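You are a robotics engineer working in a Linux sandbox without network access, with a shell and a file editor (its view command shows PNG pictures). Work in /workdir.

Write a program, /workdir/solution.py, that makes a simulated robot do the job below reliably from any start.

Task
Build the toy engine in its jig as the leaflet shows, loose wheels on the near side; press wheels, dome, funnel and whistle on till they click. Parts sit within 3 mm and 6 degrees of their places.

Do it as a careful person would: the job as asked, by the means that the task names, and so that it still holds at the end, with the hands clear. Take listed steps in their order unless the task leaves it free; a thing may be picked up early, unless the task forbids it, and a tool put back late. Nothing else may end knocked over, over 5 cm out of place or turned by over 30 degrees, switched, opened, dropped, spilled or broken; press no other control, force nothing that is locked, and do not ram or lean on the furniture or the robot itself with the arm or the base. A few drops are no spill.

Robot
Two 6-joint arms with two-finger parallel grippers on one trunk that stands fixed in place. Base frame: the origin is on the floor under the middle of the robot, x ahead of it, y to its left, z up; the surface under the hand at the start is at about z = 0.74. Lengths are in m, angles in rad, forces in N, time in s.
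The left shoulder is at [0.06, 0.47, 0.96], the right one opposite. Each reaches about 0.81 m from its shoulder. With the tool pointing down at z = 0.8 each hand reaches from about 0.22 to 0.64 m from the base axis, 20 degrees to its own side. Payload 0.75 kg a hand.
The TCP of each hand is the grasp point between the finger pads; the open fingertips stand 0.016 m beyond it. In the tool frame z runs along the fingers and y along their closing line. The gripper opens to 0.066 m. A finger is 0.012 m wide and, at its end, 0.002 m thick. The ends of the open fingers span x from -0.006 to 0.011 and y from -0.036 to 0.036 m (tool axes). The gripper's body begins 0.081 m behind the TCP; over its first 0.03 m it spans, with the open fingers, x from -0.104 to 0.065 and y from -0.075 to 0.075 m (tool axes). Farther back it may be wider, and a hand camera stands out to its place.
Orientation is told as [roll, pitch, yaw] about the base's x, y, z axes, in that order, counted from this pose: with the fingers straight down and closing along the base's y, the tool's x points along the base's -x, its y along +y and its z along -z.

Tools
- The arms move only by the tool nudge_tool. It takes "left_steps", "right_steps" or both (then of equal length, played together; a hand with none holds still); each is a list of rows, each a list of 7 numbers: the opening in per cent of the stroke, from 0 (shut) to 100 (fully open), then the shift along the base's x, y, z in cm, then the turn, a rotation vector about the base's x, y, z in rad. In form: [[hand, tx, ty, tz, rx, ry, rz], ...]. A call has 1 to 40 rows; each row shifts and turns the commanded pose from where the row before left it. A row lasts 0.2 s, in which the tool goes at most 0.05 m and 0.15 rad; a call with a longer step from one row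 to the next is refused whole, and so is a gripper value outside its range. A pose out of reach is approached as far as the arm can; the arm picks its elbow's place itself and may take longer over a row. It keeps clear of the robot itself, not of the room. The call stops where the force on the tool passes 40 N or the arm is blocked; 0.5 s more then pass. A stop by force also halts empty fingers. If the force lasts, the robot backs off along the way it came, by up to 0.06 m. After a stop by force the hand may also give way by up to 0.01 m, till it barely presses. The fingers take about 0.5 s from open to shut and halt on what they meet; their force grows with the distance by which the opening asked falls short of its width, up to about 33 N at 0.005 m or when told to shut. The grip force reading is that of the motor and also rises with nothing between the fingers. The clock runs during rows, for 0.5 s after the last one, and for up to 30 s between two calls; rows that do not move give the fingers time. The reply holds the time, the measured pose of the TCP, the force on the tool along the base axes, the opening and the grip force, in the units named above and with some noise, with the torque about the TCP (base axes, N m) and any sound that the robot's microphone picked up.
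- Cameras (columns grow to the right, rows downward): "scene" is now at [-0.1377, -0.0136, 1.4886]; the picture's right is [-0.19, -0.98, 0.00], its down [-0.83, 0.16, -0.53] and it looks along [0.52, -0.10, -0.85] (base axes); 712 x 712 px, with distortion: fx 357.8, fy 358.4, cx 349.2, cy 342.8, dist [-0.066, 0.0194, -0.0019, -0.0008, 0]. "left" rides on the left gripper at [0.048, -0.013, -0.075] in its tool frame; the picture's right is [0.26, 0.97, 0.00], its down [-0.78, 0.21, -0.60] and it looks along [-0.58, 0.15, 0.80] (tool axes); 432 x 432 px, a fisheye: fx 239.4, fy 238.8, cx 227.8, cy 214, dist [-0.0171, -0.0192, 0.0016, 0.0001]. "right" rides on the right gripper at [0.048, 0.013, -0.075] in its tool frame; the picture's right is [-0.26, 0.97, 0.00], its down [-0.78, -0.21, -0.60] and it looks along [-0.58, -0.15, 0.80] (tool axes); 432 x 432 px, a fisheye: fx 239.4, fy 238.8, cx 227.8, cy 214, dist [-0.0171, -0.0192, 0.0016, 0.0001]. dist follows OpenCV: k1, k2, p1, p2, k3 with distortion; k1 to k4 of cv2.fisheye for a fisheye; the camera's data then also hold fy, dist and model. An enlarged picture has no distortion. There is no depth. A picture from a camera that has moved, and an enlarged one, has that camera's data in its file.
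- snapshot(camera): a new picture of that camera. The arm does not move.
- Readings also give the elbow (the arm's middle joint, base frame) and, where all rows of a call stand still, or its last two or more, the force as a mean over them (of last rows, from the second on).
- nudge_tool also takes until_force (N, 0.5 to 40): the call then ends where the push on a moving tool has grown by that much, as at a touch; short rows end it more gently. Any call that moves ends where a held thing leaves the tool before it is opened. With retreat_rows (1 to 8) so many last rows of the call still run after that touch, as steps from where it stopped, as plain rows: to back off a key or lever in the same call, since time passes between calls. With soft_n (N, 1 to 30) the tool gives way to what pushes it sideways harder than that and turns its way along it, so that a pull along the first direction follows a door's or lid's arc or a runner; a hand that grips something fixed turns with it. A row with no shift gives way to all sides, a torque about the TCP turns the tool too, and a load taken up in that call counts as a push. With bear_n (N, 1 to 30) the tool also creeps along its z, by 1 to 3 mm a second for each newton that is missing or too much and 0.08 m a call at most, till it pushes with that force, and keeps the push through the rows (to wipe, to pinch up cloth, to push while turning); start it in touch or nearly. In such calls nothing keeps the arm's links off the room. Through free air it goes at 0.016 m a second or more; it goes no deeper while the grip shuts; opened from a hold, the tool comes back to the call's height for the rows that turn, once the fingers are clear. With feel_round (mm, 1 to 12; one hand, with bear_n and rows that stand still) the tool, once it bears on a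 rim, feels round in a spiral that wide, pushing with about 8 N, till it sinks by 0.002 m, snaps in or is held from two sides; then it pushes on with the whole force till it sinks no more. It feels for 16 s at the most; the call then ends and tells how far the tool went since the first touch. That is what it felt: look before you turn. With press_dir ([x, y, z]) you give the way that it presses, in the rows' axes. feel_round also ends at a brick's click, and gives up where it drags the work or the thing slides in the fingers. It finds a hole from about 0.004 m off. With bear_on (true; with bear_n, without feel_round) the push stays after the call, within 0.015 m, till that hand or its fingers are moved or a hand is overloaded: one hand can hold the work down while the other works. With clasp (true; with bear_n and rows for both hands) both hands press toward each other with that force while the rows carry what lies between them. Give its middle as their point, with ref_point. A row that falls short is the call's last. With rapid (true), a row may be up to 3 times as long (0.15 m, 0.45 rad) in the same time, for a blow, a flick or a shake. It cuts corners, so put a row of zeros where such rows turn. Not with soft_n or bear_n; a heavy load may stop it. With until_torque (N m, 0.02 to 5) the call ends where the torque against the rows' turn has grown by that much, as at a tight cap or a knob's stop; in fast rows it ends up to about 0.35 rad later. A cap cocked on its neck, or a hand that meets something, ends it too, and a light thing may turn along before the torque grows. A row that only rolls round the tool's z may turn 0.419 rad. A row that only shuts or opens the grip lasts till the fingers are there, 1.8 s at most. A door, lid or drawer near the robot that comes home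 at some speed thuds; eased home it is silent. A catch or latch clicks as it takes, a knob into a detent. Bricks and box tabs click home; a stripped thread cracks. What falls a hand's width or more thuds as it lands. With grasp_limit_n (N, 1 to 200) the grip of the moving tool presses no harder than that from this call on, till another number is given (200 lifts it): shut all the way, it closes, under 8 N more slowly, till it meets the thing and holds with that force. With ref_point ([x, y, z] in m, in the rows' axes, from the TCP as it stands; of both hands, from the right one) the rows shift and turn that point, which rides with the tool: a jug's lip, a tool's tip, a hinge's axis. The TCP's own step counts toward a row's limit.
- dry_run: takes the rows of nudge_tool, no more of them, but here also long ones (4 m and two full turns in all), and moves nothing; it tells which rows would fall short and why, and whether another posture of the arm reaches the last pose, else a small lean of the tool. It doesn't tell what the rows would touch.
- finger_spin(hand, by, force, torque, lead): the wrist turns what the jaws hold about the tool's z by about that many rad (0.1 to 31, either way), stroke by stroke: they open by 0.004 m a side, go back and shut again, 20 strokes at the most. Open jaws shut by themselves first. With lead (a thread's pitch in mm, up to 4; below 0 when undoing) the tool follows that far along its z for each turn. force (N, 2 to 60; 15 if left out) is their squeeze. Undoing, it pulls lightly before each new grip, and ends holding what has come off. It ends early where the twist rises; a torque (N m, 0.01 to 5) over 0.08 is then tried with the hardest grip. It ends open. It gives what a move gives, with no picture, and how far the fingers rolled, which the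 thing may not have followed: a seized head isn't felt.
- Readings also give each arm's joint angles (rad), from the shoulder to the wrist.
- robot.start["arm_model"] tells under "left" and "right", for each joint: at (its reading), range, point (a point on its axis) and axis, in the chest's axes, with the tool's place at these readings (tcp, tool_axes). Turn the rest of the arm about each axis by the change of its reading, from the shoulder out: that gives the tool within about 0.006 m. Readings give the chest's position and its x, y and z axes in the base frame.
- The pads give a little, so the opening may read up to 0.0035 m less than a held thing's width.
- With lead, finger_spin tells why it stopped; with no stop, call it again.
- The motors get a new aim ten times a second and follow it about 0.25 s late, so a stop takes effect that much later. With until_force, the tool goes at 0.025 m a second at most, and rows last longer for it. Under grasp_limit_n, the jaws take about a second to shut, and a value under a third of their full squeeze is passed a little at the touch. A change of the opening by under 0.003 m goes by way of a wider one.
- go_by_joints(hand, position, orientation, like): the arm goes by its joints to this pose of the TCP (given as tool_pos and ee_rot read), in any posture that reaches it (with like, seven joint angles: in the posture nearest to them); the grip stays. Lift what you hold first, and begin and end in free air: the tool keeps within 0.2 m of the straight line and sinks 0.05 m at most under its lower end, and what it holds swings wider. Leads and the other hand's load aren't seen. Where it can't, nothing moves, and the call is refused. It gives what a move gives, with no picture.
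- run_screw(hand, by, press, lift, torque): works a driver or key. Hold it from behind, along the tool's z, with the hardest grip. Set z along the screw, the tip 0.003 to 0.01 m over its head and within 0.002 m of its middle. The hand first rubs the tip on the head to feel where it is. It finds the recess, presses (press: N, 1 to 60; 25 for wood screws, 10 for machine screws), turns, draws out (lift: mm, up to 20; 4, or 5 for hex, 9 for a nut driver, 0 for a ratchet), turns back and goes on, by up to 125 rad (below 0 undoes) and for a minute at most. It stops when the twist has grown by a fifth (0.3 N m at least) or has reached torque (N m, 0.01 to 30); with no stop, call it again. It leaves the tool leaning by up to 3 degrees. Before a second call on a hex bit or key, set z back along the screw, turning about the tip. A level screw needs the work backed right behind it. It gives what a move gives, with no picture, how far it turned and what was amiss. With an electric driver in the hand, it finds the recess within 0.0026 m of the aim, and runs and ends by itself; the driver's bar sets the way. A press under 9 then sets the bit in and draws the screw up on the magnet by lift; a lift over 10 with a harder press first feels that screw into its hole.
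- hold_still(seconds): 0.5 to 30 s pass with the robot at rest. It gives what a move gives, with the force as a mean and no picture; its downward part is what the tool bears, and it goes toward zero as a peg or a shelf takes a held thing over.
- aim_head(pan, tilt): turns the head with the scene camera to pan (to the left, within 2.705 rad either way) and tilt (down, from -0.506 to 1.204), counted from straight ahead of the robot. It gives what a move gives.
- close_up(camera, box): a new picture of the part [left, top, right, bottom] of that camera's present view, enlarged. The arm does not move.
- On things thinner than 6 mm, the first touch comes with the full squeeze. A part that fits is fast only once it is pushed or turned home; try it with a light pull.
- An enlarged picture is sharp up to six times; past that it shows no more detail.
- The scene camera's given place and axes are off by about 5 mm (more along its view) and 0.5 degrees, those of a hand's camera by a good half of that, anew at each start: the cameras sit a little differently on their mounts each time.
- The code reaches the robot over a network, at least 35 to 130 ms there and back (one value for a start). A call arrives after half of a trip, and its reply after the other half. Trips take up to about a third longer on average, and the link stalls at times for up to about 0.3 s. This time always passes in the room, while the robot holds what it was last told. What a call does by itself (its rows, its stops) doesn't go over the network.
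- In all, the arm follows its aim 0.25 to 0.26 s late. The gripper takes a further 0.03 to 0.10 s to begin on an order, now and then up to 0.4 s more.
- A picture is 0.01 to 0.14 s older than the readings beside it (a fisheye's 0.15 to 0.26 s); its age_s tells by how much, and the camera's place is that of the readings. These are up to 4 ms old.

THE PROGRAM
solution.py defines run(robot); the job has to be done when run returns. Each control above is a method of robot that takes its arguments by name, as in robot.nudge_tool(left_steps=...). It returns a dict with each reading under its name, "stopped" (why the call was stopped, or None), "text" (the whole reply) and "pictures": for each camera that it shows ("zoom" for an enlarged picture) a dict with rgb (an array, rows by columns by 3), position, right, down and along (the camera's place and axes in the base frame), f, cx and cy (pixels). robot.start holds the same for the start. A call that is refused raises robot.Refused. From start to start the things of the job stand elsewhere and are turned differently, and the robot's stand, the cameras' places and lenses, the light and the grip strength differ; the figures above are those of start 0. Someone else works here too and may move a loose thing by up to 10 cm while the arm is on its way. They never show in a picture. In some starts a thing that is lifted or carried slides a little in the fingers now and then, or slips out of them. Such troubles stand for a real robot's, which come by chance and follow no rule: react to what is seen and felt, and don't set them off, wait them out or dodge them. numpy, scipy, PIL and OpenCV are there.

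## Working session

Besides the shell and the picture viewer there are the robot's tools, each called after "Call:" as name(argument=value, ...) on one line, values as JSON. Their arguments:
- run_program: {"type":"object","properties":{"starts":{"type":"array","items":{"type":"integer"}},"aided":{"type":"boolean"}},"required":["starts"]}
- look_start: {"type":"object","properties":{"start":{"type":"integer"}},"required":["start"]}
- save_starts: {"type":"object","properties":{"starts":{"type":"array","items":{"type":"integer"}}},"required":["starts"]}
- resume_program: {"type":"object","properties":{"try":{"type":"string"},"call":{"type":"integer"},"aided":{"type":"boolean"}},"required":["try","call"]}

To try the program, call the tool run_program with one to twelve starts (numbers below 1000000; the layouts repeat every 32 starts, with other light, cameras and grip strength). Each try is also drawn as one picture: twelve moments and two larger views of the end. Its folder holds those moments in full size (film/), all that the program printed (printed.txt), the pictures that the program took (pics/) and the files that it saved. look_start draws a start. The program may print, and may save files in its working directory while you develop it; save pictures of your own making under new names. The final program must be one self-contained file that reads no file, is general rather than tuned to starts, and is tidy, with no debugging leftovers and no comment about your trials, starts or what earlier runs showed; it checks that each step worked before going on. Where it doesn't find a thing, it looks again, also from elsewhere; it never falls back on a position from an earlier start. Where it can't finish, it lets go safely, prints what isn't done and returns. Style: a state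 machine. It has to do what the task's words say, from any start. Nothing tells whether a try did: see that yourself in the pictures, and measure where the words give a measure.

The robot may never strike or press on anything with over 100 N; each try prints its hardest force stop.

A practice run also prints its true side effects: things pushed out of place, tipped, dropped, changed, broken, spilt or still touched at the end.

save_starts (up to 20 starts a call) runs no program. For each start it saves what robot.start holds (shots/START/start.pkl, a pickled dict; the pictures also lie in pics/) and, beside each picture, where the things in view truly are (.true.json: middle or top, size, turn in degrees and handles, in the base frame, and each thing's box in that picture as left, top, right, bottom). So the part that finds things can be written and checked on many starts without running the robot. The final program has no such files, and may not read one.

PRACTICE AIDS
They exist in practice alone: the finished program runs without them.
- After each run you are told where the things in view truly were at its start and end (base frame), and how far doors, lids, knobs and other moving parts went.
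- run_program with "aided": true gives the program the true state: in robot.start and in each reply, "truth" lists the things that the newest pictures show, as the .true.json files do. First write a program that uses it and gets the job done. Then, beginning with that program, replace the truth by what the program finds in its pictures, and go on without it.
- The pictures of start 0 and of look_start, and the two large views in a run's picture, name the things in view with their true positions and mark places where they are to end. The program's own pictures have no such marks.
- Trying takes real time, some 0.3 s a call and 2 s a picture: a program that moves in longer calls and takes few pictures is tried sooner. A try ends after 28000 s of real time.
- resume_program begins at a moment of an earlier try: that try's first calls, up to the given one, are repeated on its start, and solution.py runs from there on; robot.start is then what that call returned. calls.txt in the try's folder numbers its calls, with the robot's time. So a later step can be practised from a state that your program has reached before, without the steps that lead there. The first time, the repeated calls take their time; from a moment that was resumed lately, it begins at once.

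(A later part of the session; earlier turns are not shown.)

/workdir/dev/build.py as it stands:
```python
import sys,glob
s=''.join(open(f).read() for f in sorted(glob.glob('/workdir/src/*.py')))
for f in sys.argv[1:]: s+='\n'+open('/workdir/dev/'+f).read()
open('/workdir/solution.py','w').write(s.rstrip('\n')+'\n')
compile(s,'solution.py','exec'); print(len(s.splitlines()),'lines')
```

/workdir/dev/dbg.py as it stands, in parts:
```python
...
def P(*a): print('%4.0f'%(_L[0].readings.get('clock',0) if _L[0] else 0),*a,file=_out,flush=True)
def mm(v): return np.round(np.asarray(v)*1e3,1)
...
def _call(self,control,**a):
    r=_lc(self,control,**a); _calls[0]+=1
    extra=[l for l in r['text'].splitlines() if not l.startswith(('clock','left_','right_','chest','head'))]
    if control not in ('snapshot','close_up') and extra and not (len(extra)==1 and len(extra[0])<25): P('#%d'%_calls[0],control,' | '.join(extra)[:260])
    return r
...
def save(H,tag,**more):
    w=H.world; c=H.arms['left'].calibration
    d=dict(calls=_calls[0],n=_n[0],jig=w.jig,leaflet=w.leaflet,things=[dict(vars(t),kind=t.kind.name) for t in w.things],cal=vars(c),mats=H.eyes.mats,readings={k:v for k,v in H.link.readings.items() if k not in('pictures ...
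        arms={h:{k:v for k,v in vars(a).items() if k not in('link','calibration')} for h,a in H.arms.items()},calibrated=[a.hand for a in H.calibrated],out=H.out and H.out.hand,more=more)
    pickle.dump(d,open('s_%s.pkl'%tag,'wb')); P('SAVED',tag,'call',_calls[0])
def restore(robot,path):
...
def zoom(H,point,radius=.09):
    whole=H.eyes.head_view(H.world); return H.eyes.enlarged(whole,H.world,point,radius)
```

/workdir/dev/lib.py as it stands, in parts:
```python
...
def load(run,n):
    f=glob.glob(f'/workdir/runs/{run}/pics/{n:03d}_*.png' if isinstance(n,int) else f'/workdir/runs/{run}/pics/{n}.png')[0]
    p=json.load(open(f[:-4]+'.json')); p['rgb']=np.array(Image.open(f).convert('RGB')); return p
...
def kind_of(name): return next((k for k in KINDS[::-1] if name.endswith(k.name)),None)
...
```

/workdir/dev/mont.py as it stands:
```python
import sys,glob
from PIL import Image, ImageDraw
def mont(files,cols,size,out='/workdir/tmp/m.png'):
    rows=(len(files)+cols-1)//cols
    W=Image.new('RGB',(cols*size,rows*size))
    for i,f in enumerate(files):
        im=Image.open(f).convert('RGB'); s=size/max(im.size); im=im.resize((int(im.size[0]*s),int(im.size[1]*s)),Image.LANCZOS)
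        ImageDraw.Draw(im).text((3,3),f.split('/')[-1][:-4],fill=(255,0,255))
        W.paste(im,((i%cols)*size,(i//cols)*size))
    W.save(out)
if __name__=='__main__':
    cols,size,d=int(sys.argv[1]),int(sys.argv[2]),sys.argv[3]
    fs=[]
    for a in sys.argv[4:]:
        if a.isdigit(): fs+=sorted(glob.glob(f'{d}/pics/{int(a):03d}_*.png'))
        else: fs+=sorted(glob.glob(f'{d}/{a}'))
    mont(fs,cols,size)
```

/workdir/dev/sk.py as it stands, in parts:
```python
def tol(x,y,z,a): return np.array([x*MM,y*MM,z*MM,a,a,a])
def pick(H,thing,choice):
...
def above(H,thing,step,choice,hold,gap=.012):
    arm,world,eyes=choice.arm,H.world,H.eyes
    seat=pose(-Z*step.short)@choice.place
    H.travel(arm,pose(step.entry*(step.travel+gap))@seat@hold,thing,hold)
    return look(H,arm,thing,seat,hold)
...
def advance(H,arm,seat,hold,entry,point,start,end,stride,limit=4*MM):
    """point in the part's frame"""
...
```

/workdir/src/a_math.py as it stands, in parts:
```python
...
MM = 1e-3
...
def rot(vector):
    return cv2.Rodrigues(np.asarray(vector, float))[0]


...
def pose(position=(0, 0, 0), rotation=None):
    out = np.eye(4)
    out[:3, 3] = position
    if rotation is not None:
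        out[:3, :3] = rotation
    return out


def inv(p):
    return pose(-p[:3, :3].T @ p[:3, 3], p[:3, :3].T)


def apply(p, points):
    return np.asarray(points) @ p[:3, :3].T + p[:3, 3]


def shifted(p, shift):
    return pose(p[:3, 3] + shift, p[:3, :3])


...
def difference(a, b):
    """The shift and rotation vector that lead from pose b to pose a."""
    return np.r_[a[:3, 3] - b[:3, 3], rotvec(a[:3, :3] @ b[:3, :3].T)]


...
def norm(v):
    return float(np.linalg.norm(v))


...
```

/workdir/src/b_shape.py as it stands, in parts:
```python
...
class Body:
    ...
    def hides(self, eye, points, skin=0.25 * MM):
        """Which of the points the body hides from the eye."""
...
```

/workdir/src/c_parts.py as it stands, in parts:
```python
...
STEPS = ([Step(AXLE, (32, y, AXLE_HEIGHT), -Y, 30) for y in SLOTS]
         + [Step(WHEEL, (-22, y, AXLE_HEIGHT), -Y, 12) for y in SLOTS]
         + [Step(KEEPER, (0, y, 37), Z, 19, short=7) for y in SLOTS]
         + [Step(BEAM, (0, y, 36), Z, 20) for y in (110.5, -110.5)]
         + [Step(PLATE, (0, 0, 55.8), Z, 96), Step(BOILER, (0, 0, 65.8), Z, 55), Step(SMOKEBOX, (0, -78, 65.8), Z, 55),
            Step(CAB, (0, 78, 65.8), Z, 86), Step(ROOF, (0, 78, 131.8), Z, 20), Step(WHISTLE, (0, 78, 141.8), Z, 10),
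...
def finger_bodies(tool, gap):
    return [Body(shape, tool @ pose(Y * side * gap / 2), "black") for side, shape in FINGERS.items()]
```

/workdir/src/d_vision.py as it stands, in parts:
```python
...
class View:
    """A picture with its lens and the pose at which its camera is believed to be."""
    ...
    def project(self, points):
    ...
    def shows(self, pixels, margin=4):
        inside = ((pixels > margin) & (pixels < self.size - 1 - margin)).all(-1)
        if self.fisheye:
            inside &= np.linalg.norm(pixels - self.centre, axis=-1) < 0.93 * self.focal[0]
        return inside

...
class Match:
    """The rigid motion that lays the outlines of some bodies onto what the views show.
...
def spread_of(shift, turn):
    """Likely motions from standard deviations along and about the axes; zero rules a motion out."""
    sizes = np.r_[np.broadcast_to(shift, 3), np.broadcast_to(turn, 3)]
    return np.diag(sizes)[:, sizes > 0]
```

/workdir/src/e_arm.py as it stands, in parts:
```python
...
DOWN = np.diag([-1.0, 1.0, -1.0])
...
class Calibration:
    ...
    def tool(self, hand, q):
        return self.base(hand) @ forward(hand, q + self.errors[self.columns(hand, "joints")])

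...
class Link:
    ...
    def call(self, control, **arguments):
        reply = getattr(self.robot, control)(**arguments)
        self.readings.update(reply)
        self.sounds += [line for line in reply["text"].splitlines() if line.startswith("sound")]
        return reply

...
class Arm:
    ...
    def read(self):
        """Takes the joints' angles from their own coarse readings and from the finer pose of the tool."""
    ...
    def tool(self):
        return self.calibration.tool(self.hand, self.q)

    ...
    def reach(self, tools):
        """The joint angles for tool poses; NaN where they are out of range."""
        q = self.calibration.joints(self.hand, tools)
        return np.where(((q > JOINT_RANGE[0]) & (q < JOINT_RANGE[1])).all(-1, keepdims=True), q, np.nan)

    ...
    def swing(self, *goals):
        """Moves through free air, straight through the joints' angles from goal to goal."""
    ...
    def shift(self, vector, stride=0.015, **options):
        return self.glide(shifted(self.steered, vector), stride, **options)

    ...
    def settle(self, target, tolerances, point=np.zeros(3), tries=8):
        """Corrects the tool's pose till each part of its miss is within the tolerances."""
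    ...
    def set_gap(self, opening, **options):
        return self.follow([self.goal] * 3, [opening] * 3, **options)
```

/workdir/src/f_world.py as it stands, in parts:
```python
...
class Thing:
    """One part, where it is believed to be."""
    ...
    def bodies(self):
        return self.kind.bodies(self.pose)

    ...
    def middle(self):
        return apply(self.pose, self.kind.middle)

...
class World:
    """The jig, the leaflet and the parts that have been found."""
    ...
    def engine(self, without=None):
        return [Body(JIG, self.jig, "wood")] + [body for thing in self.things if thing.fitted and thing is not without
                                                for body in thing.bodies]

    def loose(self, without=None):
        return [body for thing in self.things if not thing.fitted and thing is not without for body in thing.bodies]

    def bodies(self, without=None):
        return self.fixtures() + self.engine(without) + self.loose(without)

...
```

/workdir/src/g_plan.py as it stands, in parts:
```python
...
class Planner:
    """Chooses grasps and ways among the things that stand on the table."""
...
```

```bash
cd /workdir && cut -c1-190 runs/013_start5/o.txt | head -70
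```

```text
   3 #1 nudge_tool left joints allow a turn about the tool's z of: [2.618, -3.316]
   8 #2 nudge_tool right joints allow a turn about the tool's z of: [3.316, -2.618]
   8 jig [0.43 0.06 0.74] missing []
  28 #12 nudge_tool left joints allow a turn about the tool's z of: [2.793, -3.142]
  33 #15 nudge_tool left joints allow a turn about the tool's z of: [1.047, -4.887]
  39 #18 nudge_tool left joints allow a turn about the tool's z of: [4.014, -1.92]
  45 #21 nudge_tool left joints allow a turn about the tool's z of: [4.363, -1.571]
  56 #24 nudge_tool left joints allow a turn about the tool's z of: [0.698, -5.236]
  57 #25 nudge_tool left joints allow a turn about the tool's z of: [0.698, -5.236]
  67 #28 nudge_tool left joints allow a turn about the tool's z of: [4.363, -1.745]
  74 #31 nudge_tool left joints allow a turn about the tool's z of: [2.269, -3.84]
  75 SAVED cal call 33
  75 PLAN 0 3.494949300772168 [0.27 0.43 0.74] tool z [-0.69  0.16 -0.71] [ 0.71 -0.   -0.71] x [-0.71  0.   -0.71]
  84 #34 nudge_tool left joints allow a turn about the tool's z of: [2.967, -2.967]
  85 locate v8 True 0.99 [ 2.6 -2.5 -0.9  0.   0.   0. ] z -0.9
  86 #37 nudge_tool left joints allow a turn about the tool's z of: [2.967, -2.967]
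  87 locate v9 True 0.99 [-0.1 -0.2 -0.4  0.   0.   0. ] z -1.2
  88 #40 nudge_tool left joints allow a turn about the tool's z of: [2.967, -2.967]
  89 #41 nudge_tool left joints allow a turn about the tool's z of: [2.967, -2.967]
  90 #42 nudge_tool left joints allow a turn about the tool's z of: [2.967, -2.967]
  91 #43 nudge_tool left joints allow a turn about the tool's z of: [2.967, -2.967]
  91 at grasp True [ 0.3  0.6  0.5 -5.5 -3.9  6.7]
  92 #44 nudge_tool left joints allow a turn about the tool's z of: [2.967, -2.967]
  93 #45 nudge_tool left joints allow a turn about the tool's z of: [2.967, -2.967]
  93 closed gap 8.4 miss [ 0.2  0.6  0.3 -5.6 -4.1  6.7] 30.5
  95 #46 nudge_tool left joints allow a turn about the tool's z of: [2.967, -2.967]
  95 lifted gap 8.4
 102 #47 nudge_tool left joints allow a turn about the tool's z of: [5.061, -1.047]
 104 held v10 True 0.99 [ -2.6   0.   -1.5   2.7 -57.9   3.2] gap 8.4
 104 engine True 0.95 246 [-0.  -0.1  0.1  0.7 -1.9  0.1]
 105 #50 nudge_tool left joints allow a turn about the tool's z of: [5.061, -1.047]
 105 #51 nudge_tool left joints allow a turn about the tool's z of: [5.061, -1.047]
 106 #52 nudge_tool left joints allow a turn about the tool's z of: [5.061, -1.047]
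 107 #53 nudge_tool left joints allow a turn about the tool's z of: [5.061, -1.047]
 108 #54 nudge_tool left joints allow a turn about the tool's z of: [5.061, -1.047]
 108 #55 nudge_tool left joints allow a turn about the tool's z of: [5.061, -1.047]
 109 #56 nudge_tool left joints allow a turn about the tool's z of: [5.061, -1.047]
 110 #57 nudge_tool left joints allow a turn about the tool's z of: [5.061, -1.047]
 111 #58 nudge_tool left joints allow a turn about the tool's z of: [5.061, -1.047]
 111  adv left 20.5 lag 2.5 miss [ -0.2   0.8 -20.5  15.   11.6  -3. ] F [0.1, 0.3, 2.7] gap 8.4
 112 #59 nudge_tool left joints allow a turn about the tool's z of: [5.061, -1.047]
 112  adv left 14.8 lag 2.6 miss [ -0.5   1.5 -14.8  16.3  10.4   1.9] F [0.5, -0.7, 2.8] gap 8.4
 112 #60 nudge_tool left joints allow a turn about the tool's z of: [5.061, -0.873]
 112  adv left 8.5 lag 2.3 miss [-0.8 -2.1 -8.5 12.6  7.7 -1.7] F [0.5, -1.5, 3.5] gap 8.4
 113 #61 nudge_tool left joints allow a turn about the tool's z of: [5.061, -0.873]
 113  adv left 4.4 lag 4.3 miss [-1.2 -0.  -4.4 14.9 16.9 -1.9] F [-2.1, 4.9, 8.1] gap 8.4
 114 held v11 False 0.00  gap 8.4
 114 engine True 0.84 178 [-0.7  0.   0.2  0.3 -3.  -0.4]
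 116 #64 nudge_tool left joints allow a turn about the tool's z of: [5.061, -0.873]
 116 #65 nudge_tool left joints allow a turn about the tool's z of: [5.061, -0.873]
 117 #66 nudge_tool left joints allow a turn about the tool's z of: [5.061, -1.047]
 118 #67 nudge_tool left joints allow a turn about the tool's z of: [5.061, -1.047]
 119 #68 nudge_tool left joints allow a turn about the tool's z of: [5.061, -1.047]
 120 #69 nudge_tool left joints allow a turn about the tool's z of: [5.061, -1.047]
 120 #70 nudge_tool left joints allow a turn about the tool's z of: [5.061, -1.047]
 121 #71 nudge_tool left joints allow a turn about the tool's z of: [5.061, -1.047]
 122 #72 nudge_tool left joints allow a turn about the tool's z of: [5.061, -1.047]
 122  adv left 9.7 lag 1.6 miss [ 0.6 -0.  -9.7 14.4 -3.1  0.9] F [0.2, 2.3, 3.0] gap 6.7
 123 #73 nudge_tool left joints allow a turn about the tool's z of: [5.061, -1.047]
 123  adv left 4.8 lag -0.2 miss [ 0.8 -0.1 -4.8  8.  -2.   3.8] F [-1.7, 4.6, 2.5] gap 6.7
 124 #74 nudge_tool left joints allow a turn about the tool's z of: [5.061, -0.873]
 124  adv left 2.7 lag 0.7 miss [ 0.7  0.4 -2.7  7.9 -1.8  4.3] F [-1.2, 6.1, 3.3] gap 6.7
 124 #75 nudge_tool left joints allow a turn about the tool's z of: [5.061, -0.873]
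 124  adv left 1.9 lag 2.9 miss [ 0.3  1.4 -1.9 11.4  2.1  6.1] F [-4.0, 7.0, 6.9] gap 6.7
 125 #76 nudge_tool left joints allow a turn about the tool's z of: [5.061, -0.873]
 125  adv left 1.7 lag 5.7 miss [ 0.   1.7 -1.7 17.6  5.8  6.8] F [-2.7, 4.3, 9.9] gap 6.7
 126 held v12 False 0.00  gap 6.7
 126 engine True 0.86 174 [-0.3 -0.8  0.2  1.7 -2.2 -0. ]
 127 #79 nudge_tool left joints allow a turn about the tool's z of: [5.061, -0.873]
 128 #80 nudge_tool left joints allow a turn about the tool's z of: [5.061, -0.873]
```

```bash
cd /workdir && sed -i "s/if not l.startswith(('clock','left_','right_','chest','head'))\]/if not l.startswith(('clock','left_','right_','chest','head','left joints allow','right joints allow'))]/; s/ and not (len(extra)==1 and len(extra\[0\])<25)//" dev/dbg.py; grep -v "joints allow" runs/013_start5/o.txt | cut -c1-170 | tail -n +25; python3 dev/mont.py 3 430 runs/013_start5 v008.jpg v009.jpg v010.jpg v011.jpg v012.jpg v013.jpg
```

```text
 132 SAVED axle0 call 84
 132 PLAN 1 3.487269979978098 [0.23 0.32 0.74] tool z [-0.52  0.48 -0.71] [ 0.71 -0.   -0.71] x [-0.71  0.   -0.71]
 140 locate v14 True 0.98 [ 1.9 -1.  -0.3  0.   0.   0. ] z -0.3
 143 locate v15 True 0.95 [ 0.2 -0.1 -0.4  0.   0.   0. ] z -0.7
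 145 at grasp True [ 0.5 -0.6 -0.2 -2.2  1.1  1.6]
 147 closed gap 8.8 miss [ 1.1 -1.3  0.4 -7.9 -3.6  3.9] 31.0
 149 lifted gap 8.8
 158 held v16 True 0.98 [ -1.6   0.2  -0.    2.8 -33.7  -5.3] gap 8.8
 158 engine True 0.91 211 [-0.1 -0.6  0.2  0.  -2.3  2.6]
 165  adv left 22.1 lag 2.3 miss [ -0.1   0.8 -22.1  10.   -0.2  11.7] F [-1.0, 4.9, 2.5] gap 8.8
 166  adv left 16.0 lag 2.0 miss [ -1.    0.9 -16.    6.3   1.6  10.9] F [-1.1, 4.7, 2.7] gap 8.8
 166  adv left 12.6 lag 4.6 miss [ -1.5   1.8 -12.6  12.3   5.1  12.5] F [1.6, 2.8, 5.0] gap 8.8
 167 held v17 True 1.00 [ -5.4   0.6  -5.1 -26.6 -58.  -23.4] gap 8.8
 167 engine True 0.84 146 [-0.5 -0.4  0.   0.4 -1.6  1.5]
 175  adv left 2.3 lag 11.8 miss [ 1.  -0.6 -2.3  3.9 -7.   9.5] F [2.5, 0.5, 7.5] gap 6.1
 176 held v18 False 0.00  gap 6.1
 176 engine True 0.62 139 [-0.6  0.5 -0.3  2.8 -0.4  3. ]
 181 placed v19 0.00 [0. 0. 0. 0. 0. 0.]
 182 SAVED axle1 call 127
 182 PLAN 2 3.5385796951789144 [0.49 0.2  0.74] tool z [-0.17 -0.69 -0.71] [ 0.71 -0.   -0.71] x [-0.71  0.   -0.71]
 191 locate v20 True 0.77 [ 2.8 -1.2 -0.6  0.   0.   0. ] z -0.6
 194 locate v21 True 0.82 [ 0.2 -0.  -0.5  0.   0.   0. ] z -1.1
 197 at grasp True [ 0.8  0.6 -0.3 -0.   0.9 10.2]
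 199 closed gap 8.8 miss [ 2.  -0.   0.1  0.8 -5.6 14.9] 31.3
 200 lifted gap 8.8
 210 held v22 True 0.98 [-0.6  0.1  1.2 -0.3 13.  -2.4] gap 6.2
 210 engine True 0.59 210 [-1.2  1.2  1.   2.5 -1.5  3.6]
 214  adv left 23.6 lag 0.6 miss [ -0.6   1.5 -23.6   9.1  -7.   -5.6] F [-0.4, 1.8, 2.6] gap 6.6
 214  adv left 18.3 lag 1.4 miss [ -0.5   0.7 -18.3  10.3  -0.7  -0.6] F [1.0, -1.3, 2.9] gap 6.6
 215  adv left 12.0 lag 1.0 miss [ -0.6  -2.  -12.    1.3  -4.   -4.3] F [0.4, 2.9, 3.1] gap 6.6
 216  adv left 6.9 lag 1.9 miss [-0.5 -0.2 -6.9  5.9 -8.  -5.5] F [0.9, 3.9, 2.3] gap 6.6
 217 held v23 False 0.00  gap 6.6
 217 engine True 0.83 147 [-0.6  1.2  0.4 -1.  -2.   2.6]
 218  adv left 3.9 lag 1.4 miss [  0.4   0.1  -3.9   0.3 -10.2  -3.8] F [-1.7, 5.6, 1.8] gap 6.6
 219  adv left 0.2 lag 0.7 miss [  0.    0.1  -0.2  -0.5 -11.7  -5.4] F [-2.4, 6.8, 3.1] gap 6.6
 220  adv left -1.2 lag 2.3 miss [-0.2  0.9  1.2  6.2 -8.  -7.2] F [-2.8, 5.6, 5.0] gap 6.6
 220  adv left -1.0 lag 5.4 miss [-0.6  1.3  1.  11.7  4.3 -8.7] F [0.3, -0.8, 5.0] gap 6.6
 222 held v24 False 0.00  gap 6.6
 222 engine True 0.81 156 [ 0.4  0.  -0.6  2.8  0.5 -0. ]
 226 placed v25 0.00 [0. 0. 0. 0. 0. 0.]
 228 SAVED axle2 call 163
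```

View /workdir/tmp/m.png

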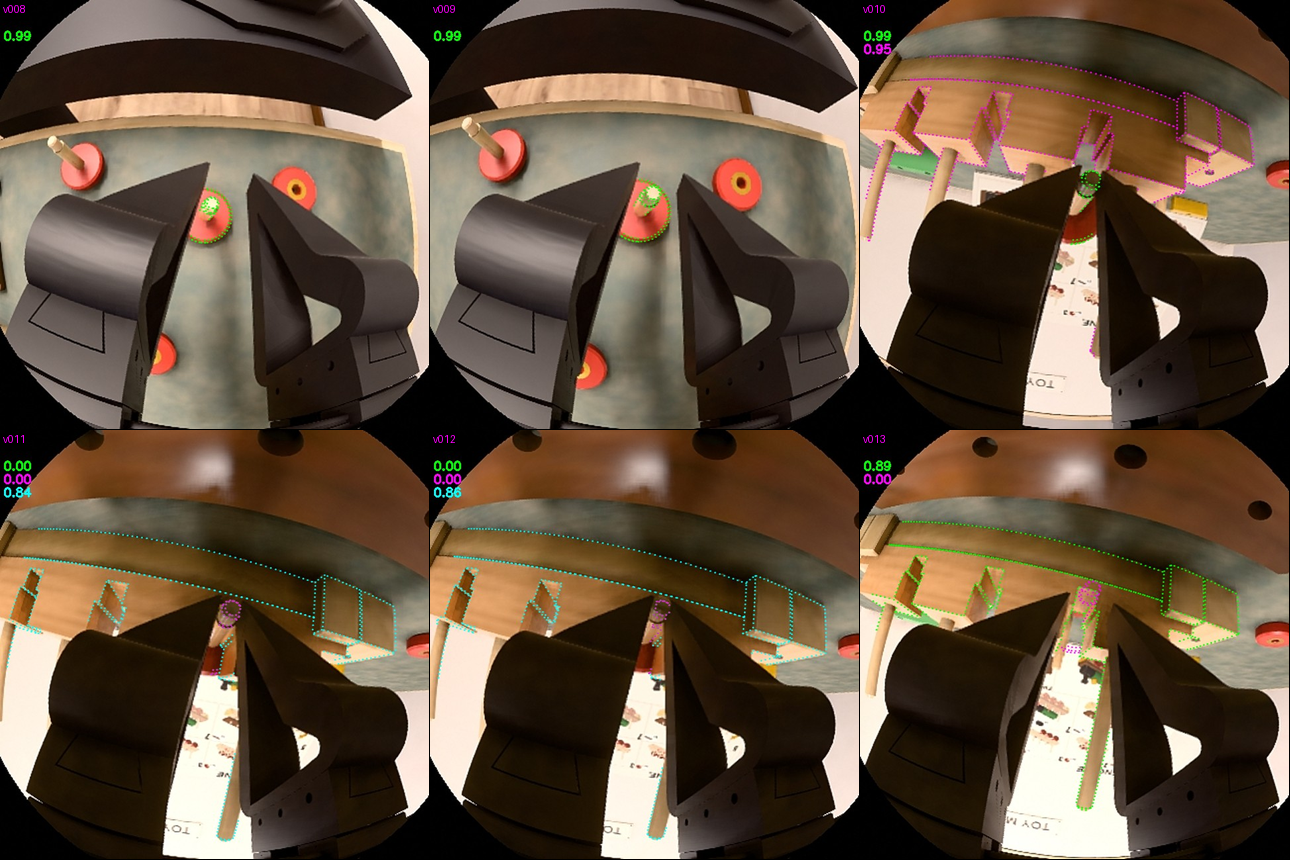

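```bash
cd /workdir && grep -v "joints allow" runs/013_start5/o.txt | cut -c1-170 | sed -n 22,25p; ls runs/013_start5/film runs/013_start5/pics | tr '\n' ' '; python3 - <<'E'
from PIL import Image
import glob
fs=sorted(glob.glob('runs/013_start5/pics/*_left.png'))
out=Image.new('RGB',(1200,800))
for k,(i,box) in enumerate([(9,(20,90,120,190)),(9,(170,160,270,260)),(10,(180,140,300,260)),(11,(170,140,290,260)),(12,(170,140,290,260)),(18,(170,140,290,260))]):
    out.paste(Image.open(fs[i]).crop(box).resize((400,400),Image.BICUBIC),((k%3)*400,(k//3)*400))
out.save('tmp/m.png')
E
```

```text
 126 held v12 False 0.00  gap 6.7
 126 engine True 0.86 174 [-0.3 -0.8  0.2  1.7 -2.2 -0. ]
 130 placed v13 0.00 [0. 0. 0. 0. 0. 0.]
 132 SAVED axle0 call 84
runs/013_start5/film: 00_0s.png 01_9s.png 02_33s.png 03_56s.png 04_84s.png 05_95s.png 06_114s.png 07_128s.png 08_157s.png 09_190s.png 10_212s.png 11_235s.png  runs/013_start5/pics: 000_left.json 000_left.png 000_right.json 000_right.png 000_scene.json 000_scene.png 004_scene.json 004_scene.png 005_zoom.json 005_zoom.png 006_scene.json 006_scene.png 007_zoom.json 007_zoom.png 008_zoom.json 008_zoom.png 009_zoom.json 009_zoom.png 010_zoom.json 010_zoom.png 011_zoom.json 011_zoom.png 012_zoom.json 012_zoom.png 016_left.json 016_left.png 020_left.json 020_left.png 024_left.json 024_left.png 028_left.json 028_left.png 033_left.json 033_left.png 037_left.json 037_left.png 041_left.json 041_left.png 045_left.json 045_left.png 048_left.json 048_left.png 061_left.json 061_left.png 077_left.json 077_left.png 093_left.json 093_left.png 099_left.json 099_left.png 104_left.json 104_left.png 107_left.json 107_left.png 117_left.json 117_left.png 130_left.json 130_left.png 142_left.json 142_left.png 147_left.json 147_left.png 152_left.json 152_left.png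 155_left.json 155_left.png 165_left.json 165_left.png 175_left.json 175_left.png 181_left.json 181_left.png 187_left.json 187_left.png 190_scene.json 190_scene.png 191_zoom.json 191_zoom.png 
```

View /workdir/tmp/m.png

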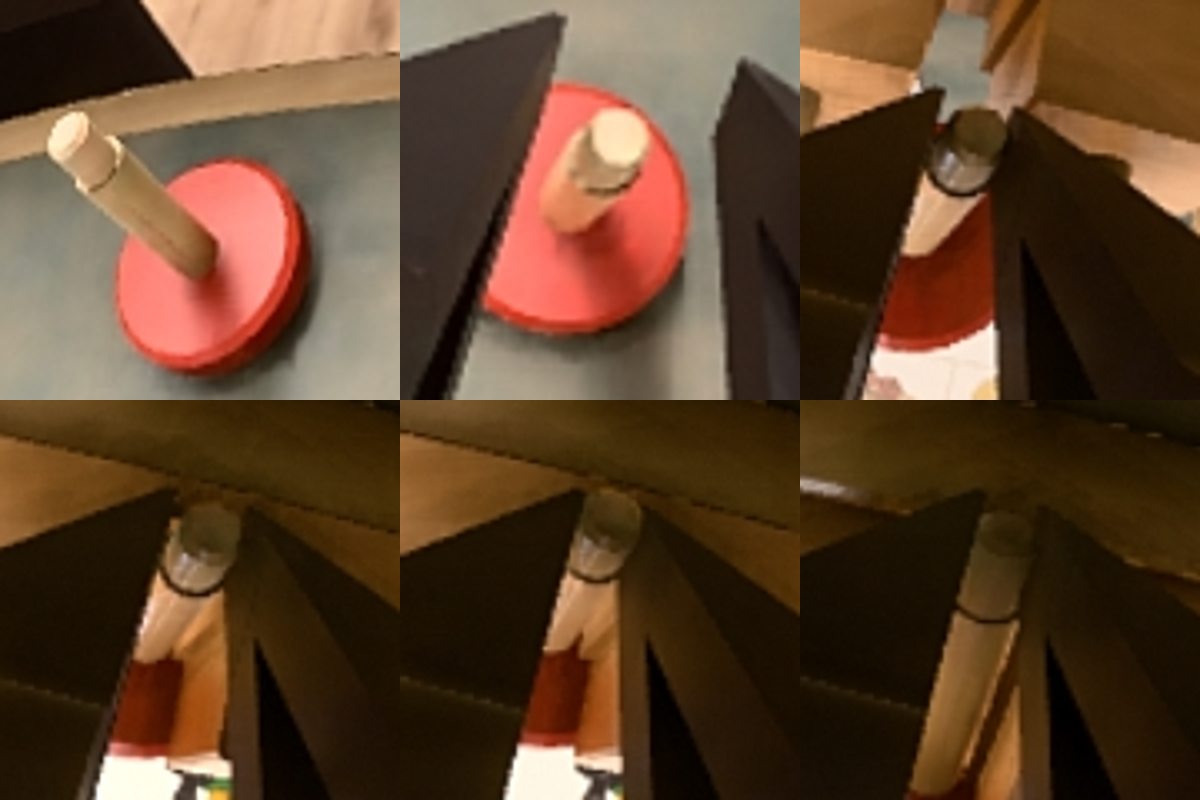

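```bash
cd /workdir && cat >> dev/dbg.py <<'E'
def true(H,name,near=None):
    t=[t for t in H.link.readings.get('truth',{}).get('things',[]) if name in t['name']] if isinstance(H.link.readings.get('truth'),dict) else [t for t in H.link.readings.get('truth',[]) if name in t['name']]
    if near is not None: t=[x for x in t if norm(np.array(x['centre'])-near)<.05]
    return [{k:v for k,v in x.items() if k not in('box','name')} for x in t]
E
cat > dev/e10.py <<'E'
def run(robot):
    link,arms,eyes,world,H,_=restore(robot,'/workdir/runs/013_start5/s_cal.pkl')
    a=arms['left']; b=arms['right']
    b.swing(b.reach(pose(world.jig[:3,3]+np.array([0.0,-.2,.13]),rot(Z*np.pi/2)@rot(Y*-.2)@rot(Z*np.pi)@DOWN@rot(Z*np.pi))))
    def side():
        r=link.call('snapshot',camera='right'); zoom(H,world.jig[:3,3]+np.array([0,.05,.03]),.08); P('TRUE',true(H,'axle',world.jig[:3,3]+np.array([0,.04,.04])))
    side(); P([t['name'] for t in link.readings['truth']] if isinstance(link.readings['truth'],list) else link.readings['truth'].keys())
    for k,step in enumerate(STEPS[:1]):
        for n in range(3):
            plans=[(Planner(world,{'left':a},t).plan(t,step),t) for t in world.things if t.kind is step.kind and not t.fitted]
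            plan,thing=min([p for p in plans if p[0] and p[0][3]],key=lambda p:p[0][0])
            plan[1].grasp.tool=shifted(plan[1].grasp.tool,Z*.002)
            hold=pick(H,thing,plan[1])
            if hold is not None: break
        seat,hold=above(H,thing,step,plan[2],hold,.014); side(); P('hold',mm(difference(a.tool@inv(hold),seat)))
        p=np.array([0,0,.032]); off=pose(X*.004)
        a.settle(pose(Z*.026)@off@seat@hold,tol(1,.7,3,.015),apply(inv(hold),p))
        advance(H,a,off@seat,hold,Z,p,.026,.012,.006); side()
        a.settle(pose(Z*.008)@off@seat@hold,tol(.8,.6,2,.012),apply(inv(hold),p))
        advance(H,a,off@seat,hold,Z,p,.008,.002,.003,3*MM); side()
        advance(H,a,pose(Z*.001)@seat,hold,X,p,.004,-.004,.002,3*MM); side(); save(H,'in',hold=hold,seat=seat)
        a.set_gap(.011); side()
        a.set_gap(.02); side()
        a.shift(-a.tool[:3,2]*.02); side()
E
python3 dev/build.py dbg.py sk.py e10.py
```

```text
1594 lines
```

Call:
resume_program(try="013_start5", call=33, aided=true)

```text
start 5: the program ran to its end; ended at 129 s after 60 calls; force stops 0; side effects: none; picture: runs/014_start5/film.png
truly, at the start (base frame, m): wheeled axle middle [0.278, 0.414, 0.773], turned -28.0 degrees; walnut keeper middle [0.596, 0.196, 0.749], turned 84.0 degrees; wheeled axle middle [0.232, 0.303, 0.773], turned -97.0 degrees; walnut keeper middle [0.347, 0.292, 0.749], turned 25.0 degrees; wheeled axle middle [0.498, 0.184, 0.773], turned 42.0 degrees; walnut keeper middle [0.247, 0.163, 0.749], turned -153.0 degrees; yellow buffer beam middle [0.595, 0.28, 0.75], turned 6.0 degrees; yellow buffer beam middle [0.255, 0.096, 0.75], turned -30.0 degrees; walnut footplate middle [0.34, 0.071, 0.745], turned -83.0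 degrees; green boiler middle [0.58, -0.105, 0.762], turned -90.0 degrees; black smokebox middle [0.313, -0.252, 0.762], turned -66.0 degrees; blue cab middle [0.429, -0.333, 0.773], turned -97.0 degrees; white cab roof middle [0.565, 0.077, 0.745], turned 39.0 degrees; loose red wheel middle [0.422, 0.281, 0.746], turned -44.0 degrees; loose red wheel middle [0.397, 0.362, 0.746], turned 59.0 degrees; loose red wheel middle [0.257, 0.495, 0.746], turned 179.0 degrees
truly, at the end (base frame, m): wheeled axle middle [0.431, 0.103, 0.775], turned -61.0 degrees; walnut keeper middle [0.596, 0.196, 0.749], turned 84.0 degrees; wheeled axle middle [0.232, 0.303, 0.773], turned -97.0 degrees; walnut keeper middle [0.347, 0.292, 0.749], turned 25.0 degrees; wheeled axle middle [0.498, 0.184, 0.773], turned 42.0 degrees; walnut keeper middle [0.247, 0.163, 0.749], turned -153.0 degrees; yellow buffer beam middle [0.595, 0.28, 0.75], turned 6.0 degrees; yellow buffer beam middle [0.255, 0.096, 0.75], turned -30.0 degrees; walnut footplate middle [0.34, 0.071, 0.745], turned -83.0 degrees; green boiler middle [0.58, -0.105, 0.762], turned -90.0 degrees; black smokebox middle [0.313, -0.252, 0.762], turned -66.0 degrees; blue cab middle [0.429, -0.333, 0.773], turned -97.0 degrees; white cab roof middle [0.565, 0.077, 0.745], turned 39.0 degrees; loose red wheel middle [0.422, 0.281, 0.746], turned -44.0 degrees; loose red wheel middle [0.397, 0.362, 0.746], turned 59.0 degrees; loose red wheel middle [0.257, 0.495, 0.746], turned 179.0 degrees
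```

```bash
cd /workdir && cut -c1-230 runs/014_start5/o.txt | grep -v "^.\{5\}\['wheeled"; python3 - <<'E'
import glob,sys
sys.path.insert(0,'dev')
from mont import mont
r=sorted(glob.glob('runs/014_start5/pics/*_right.png'))[2:]; z=sorted(glob.glob('runs/014_start5/pics/*_zoom.png'))[1:]
print(len(r),len(z))
mont([r[0],r[3],r[4],r[6],z[0],z[3],z[4],z[6]],4,330)
E
```

```text
  81 TRUE []
  91 locate v8 True 0.98 [ 2.8 -2.5 -0.5  0.   0.   0. ] z -0.5
  93 locate v9 True 0.98 [-0.   0.1 -0.6  0.   0.   0. ] z -1.1
  96 at grasp True [-0.9  0.6  0.  -6.3  6.7  5.3]
  99 closed gap 6.6 miss [-1.1  0.7  0.3 -7.1  8.3  9.3] 30.9
 100 lifted gap 6.6
 109 held v10 True 0.98 [-0.8  0.2  1.2 -0.9  1.7  1.8] gap 6.6
 109 engine True 0.95 279 [-0.  -0.1 -0.1 -0.1 -0.7  1.1]
 109 TRUE [{'centre': [0.428, 0.101, 0.817], 'size': [0.044, 0.044, 0.066], 'yaw': -90.0, 'tilt': 90, 'foot_top_z': [0.79, 0.844]}]
 109 hold [ 0.1 -0.5 43.6  1.4  4.2 -3.1]
 113  adv left 22.4 lag 0.1 miss [ -0.3   1.1 -22.4   2.8  -1.    1.2] F [-1.1, 2.4, 2.0] gap 6.6
 114  adv left 15.2 lag -1.1 miss [  0.5   1.5 -15.2   2.4  -5.4   5.1] F [-0.1, 0.0, 1.4] gap 6.6
 115  adv left 8.2 lag -2.1 miss [ 1.2  0.5 -8.2 -3.2 -6.9  7.7] F [0.3, 1.2, 1.6] gap 6.6
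 115 TRUE [{'centre': [0.431, 0.101, 0.782], 'size': [0.044, 0.044, 0.066], 'yaw': -96.0, 'tilt': 92, 'foot_top_z': [0.755, 0.81]}]
 116  adv left 6.0 lag -1.3 miss [-0.4 -1.  -6.   5.7 -0.2 -1.5] F [-0.3, -1.4, 3.3] gap 6.6
 117  adv left 3.1 lag -1.2 miss [-0.5 -0.8 -3.1  5.1 -0.4 -1.9] F [-1.1, 0.9, 2.0] gap 6.6
 118  adv left 2.0 lag 0.8 miss [-0.9  0.  -2.   6.7  3.   1.6] F [-1.6, 2.2, 1.3] gap 6.6
 119  adv left -0.8 lag 0.9 miss [-1.2 -0.5  0.8 10.1  3.6 -2. ] F [-5.9, 5.1, 7.9] gap 6.6
 119 TRUE [{'centre': [0.433, 0.102, 0.774], 'size': [0.044, 0.044, 0.066], 'yaw': -98.0, 'tilt': 92, 'foot_top_z': [0.746, 0.801]}]
 120  adv left 4.9 lag 0.7 miss [-4.9 -0.7  1.6  5.2  3.7 -1.1] F [3.2, -3.1, -1.4] gap 6.6
 121  adv left 2.7 lag 0.4 miss [-2.7 -1.   1.6  2.3  2.4 -2. ] F [3.2, -4.8, -2.9] gap 6.6
 122  adv left 1.1 lag 0.9 miss [-1.1 -1.2  1.6  2.1  0.8 -4.1] F [5.0, -5.7, -5.5] gap 6.6
 122  adv left -0.0 lag 1.8 miss [ 0.  -2.   0.1  1.4  1.6 -5.1] F [5.2, -5.3, -5.0] gap 6.6
 123  adv left -0.1 lag 3.7 miss [ 0.1 -2.2 -0.2  1.1  2.  -6.9] F [6.9, -3.5, -5.9] gap 6.6
 123 TRUE [{'centre': [0.428, 0.104, 0.775], 'size': [0.044, 0.044, 0.066], 'yaw': -95.0, 'tilt': 91, 'foot_top_z': [0.748, 0.802]}]
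 123 SAVED in call 81
 126 TRUE [{'centre': [0.431, 0.103, 0.775], 'size': [0.044, 0.044, 0.066], 'yaw': -61.0, 'tilt': 82, 'foot_top_z': [0.745, 0.806]}]
 128 TRUE [{'centre': [0.431, 0.103, 0.775], 'size': [0.044, 0.044, 0.066], 'yaw': -61.0, 'tilt': 82, 'foot_top_z': [0.745, 0.806]}]
 129 TRUE [{'centre': [0.431, 0.103, 0.775], 'size': [0.044, 0.044, 0.066], 'yaw': -61.0, 'tilt': 82, 'foot_top_z': [0.745, 0.806]}]
6 7Traceback (most recent call last):
  File "<stdin>", line 6, in <module>
IndexError: list index out of range
```

View /workdir/tmp/m.png

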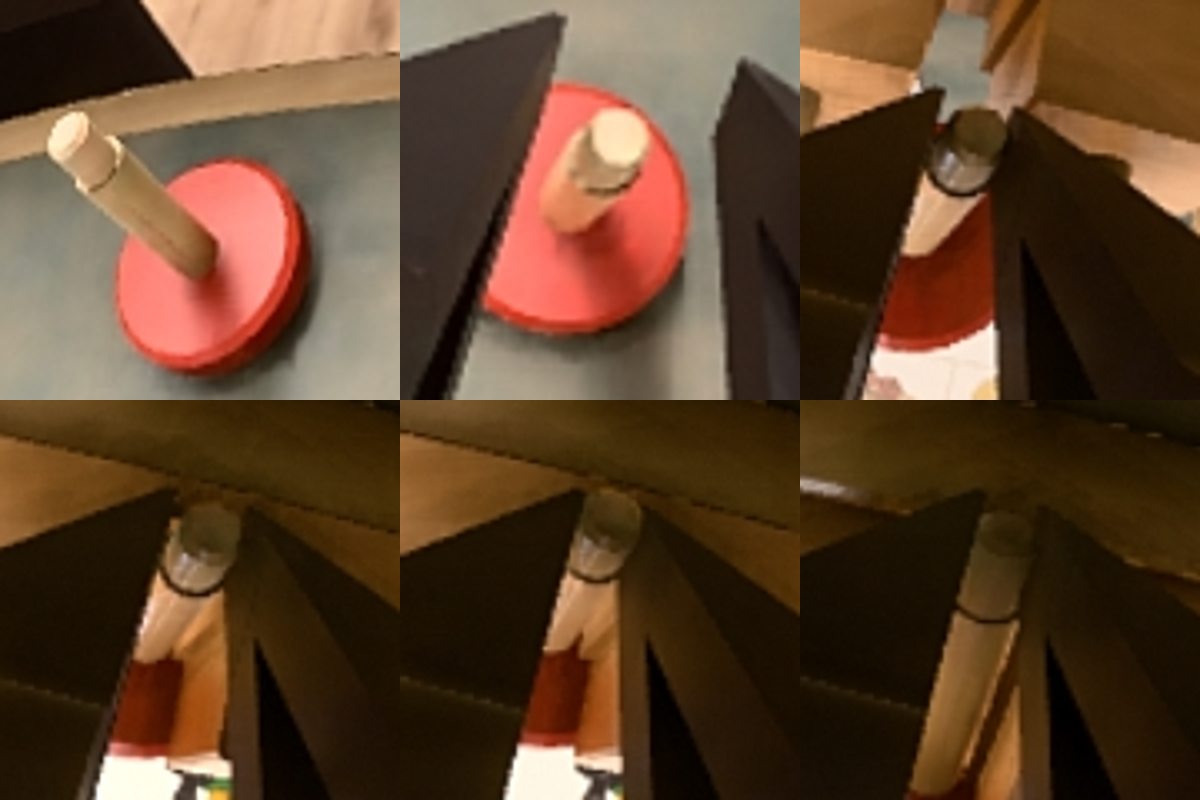

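```bash
cd /workdir && python3 - <<'E'
import glob,sys
sys.path.insert(0,'dev')
from mont import mont
r=sorted(glob.glob('runs/014_start5/pics/*_right.png')); z=sorted(glob.glob('runs/014_start5/pics/*_zoom.png'))
mont([r[-4],r[-1],z[-4],z[-1]],4,330)
E
```

```text
(no output)
```

View /workdir/tmp/m.png

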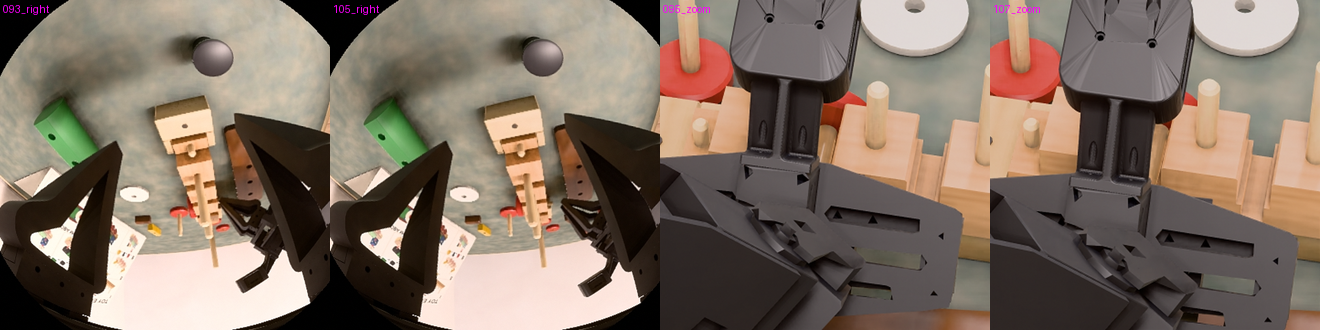

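```bash
cd /workdir && cat >> dev/lib.py <<'E'
def hand_views(run,ns):
    out=[]
    for n in ns:
        d=pickle.load(open(f'/workdir/runs/{run}/v{n:03d}.pkl','rb')); v=View(d['picture']); v.pose=d['pose']; v.mat=d['mat']; v.rgb=np.asarray(d['picture']['rgb'])
        w=World(d['jig']); w.leaflet=d['leaflet']
        for nm,p,f in d['things']: t=Thing(kind_of(nm),p); t.fitted=f; w.things.append(t)
        v.fingers=finger_bodies(d['tool'],d['gap']); v.world=w; v.tool=d['tool']; v.gap=d['gap']; v.n=n; out.append(v)
    return out
def register(v,s=.004,a=.02):
    m=Match([v],v.world.engine(),v.fingers+v.world.loose(),v.eye,spread_of(s,a)); v.pose=inv(m.motion)@v.pose; v.fingers=finger_bodies(inv(m.motion)@v.tool,v.gap); return m.score
def mm(v): return np.round(np.asarray(v)*1e3,1)
E
cat > tmp/t.py <<'E'
exec(open('/workdir/dev/lib.py').read())
for run in ('013_start5','012_start1','012_start6'):
    vs=hand_views(run,range(2,8)); sc=[round(register(v),2) for v in vs]; w=vs[0].world; print(run,sc)
    for t in w.things:
        if norm(t.middle-w.jig[:3,3])>.22: continue
        us=[v for v in vs if v.shows(v.project(t.middle),30) and not any(b.hides(v.eye,t.middle[None])[0] for b in v.fingers+w.bodies(t))]
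        if len(us)<3: continue
        m=Match(us,t.bodies,w.bodies(t),t.middle,spread_of(.003,(0,0,.03)))
        print('  ',t.kind.name,len(us),'%.2f'%m.score,mm(m.spread@m.amounts)[:3],mm(np.sqrt(np.diag(m.covariance)))[:3])
E
python3 tmp/t.py
```

```text
013_start5 [0.96, 0.96, 0.98, 0.88, 0.97, 0.85]
   footplate 3 0.96 [ 1.6 -0.2 -1.7] [0.1 0.1 0.2]
   buffer beam 3 0.95 [ 1.7  0.2 -0.7] [0.1 0.1 0.1]
   axle 3 0.95 [ 1.6 -1.1 -2.1] [0.2 0.1 0.2]
   funnel 4 0.88 [ 0.6  0.4 -1.8] [0.1 0.2 0.3]
   roof 5 0.88 [ 2.7 -1.6 -3. ] [0.2 0.1 0.2]
   keeper 3 1.00 [ 1.1 -3.8 -1.2] [0.3 0.2 0.4]
012_start1 [0.99, 0.96, 0.96, 0.98, 0.99, 0.95]
   footplate 5 0.79 [ 1.2 -0.4 -2. ] [0.1 0.2 0.2]
   axle 6 0.96 [ 0.8  0.3 -1.6] [0.1 0.3 0.3]
   wheel 4 1.00 [ 1.7 -0.2 -2.1] [0.4 0.3 0.4]
   buffer beam 3 0.98 [ 1.7  0.6 -1.9] [0.2 0.2 0.4]
012_start6 [0.99, 0.97, 0.99, 0.97, 0.97, 0.98]
   footplate 5 0.73 [ 0.1 -1.3 -1.9] [0.1 0.2 0.2]
   boiler 4 0.79 [ 3.2 -0.7 -3.8] [0.3 0.1 0.3]
   buffer beam 3 0.93 [ 1.9 -0.3 -2. ] [0.2 0.2 0.3]
   axle 5 0.96 [-0.5  1.4 -1.7] [0.1 0.4 0.3]
```

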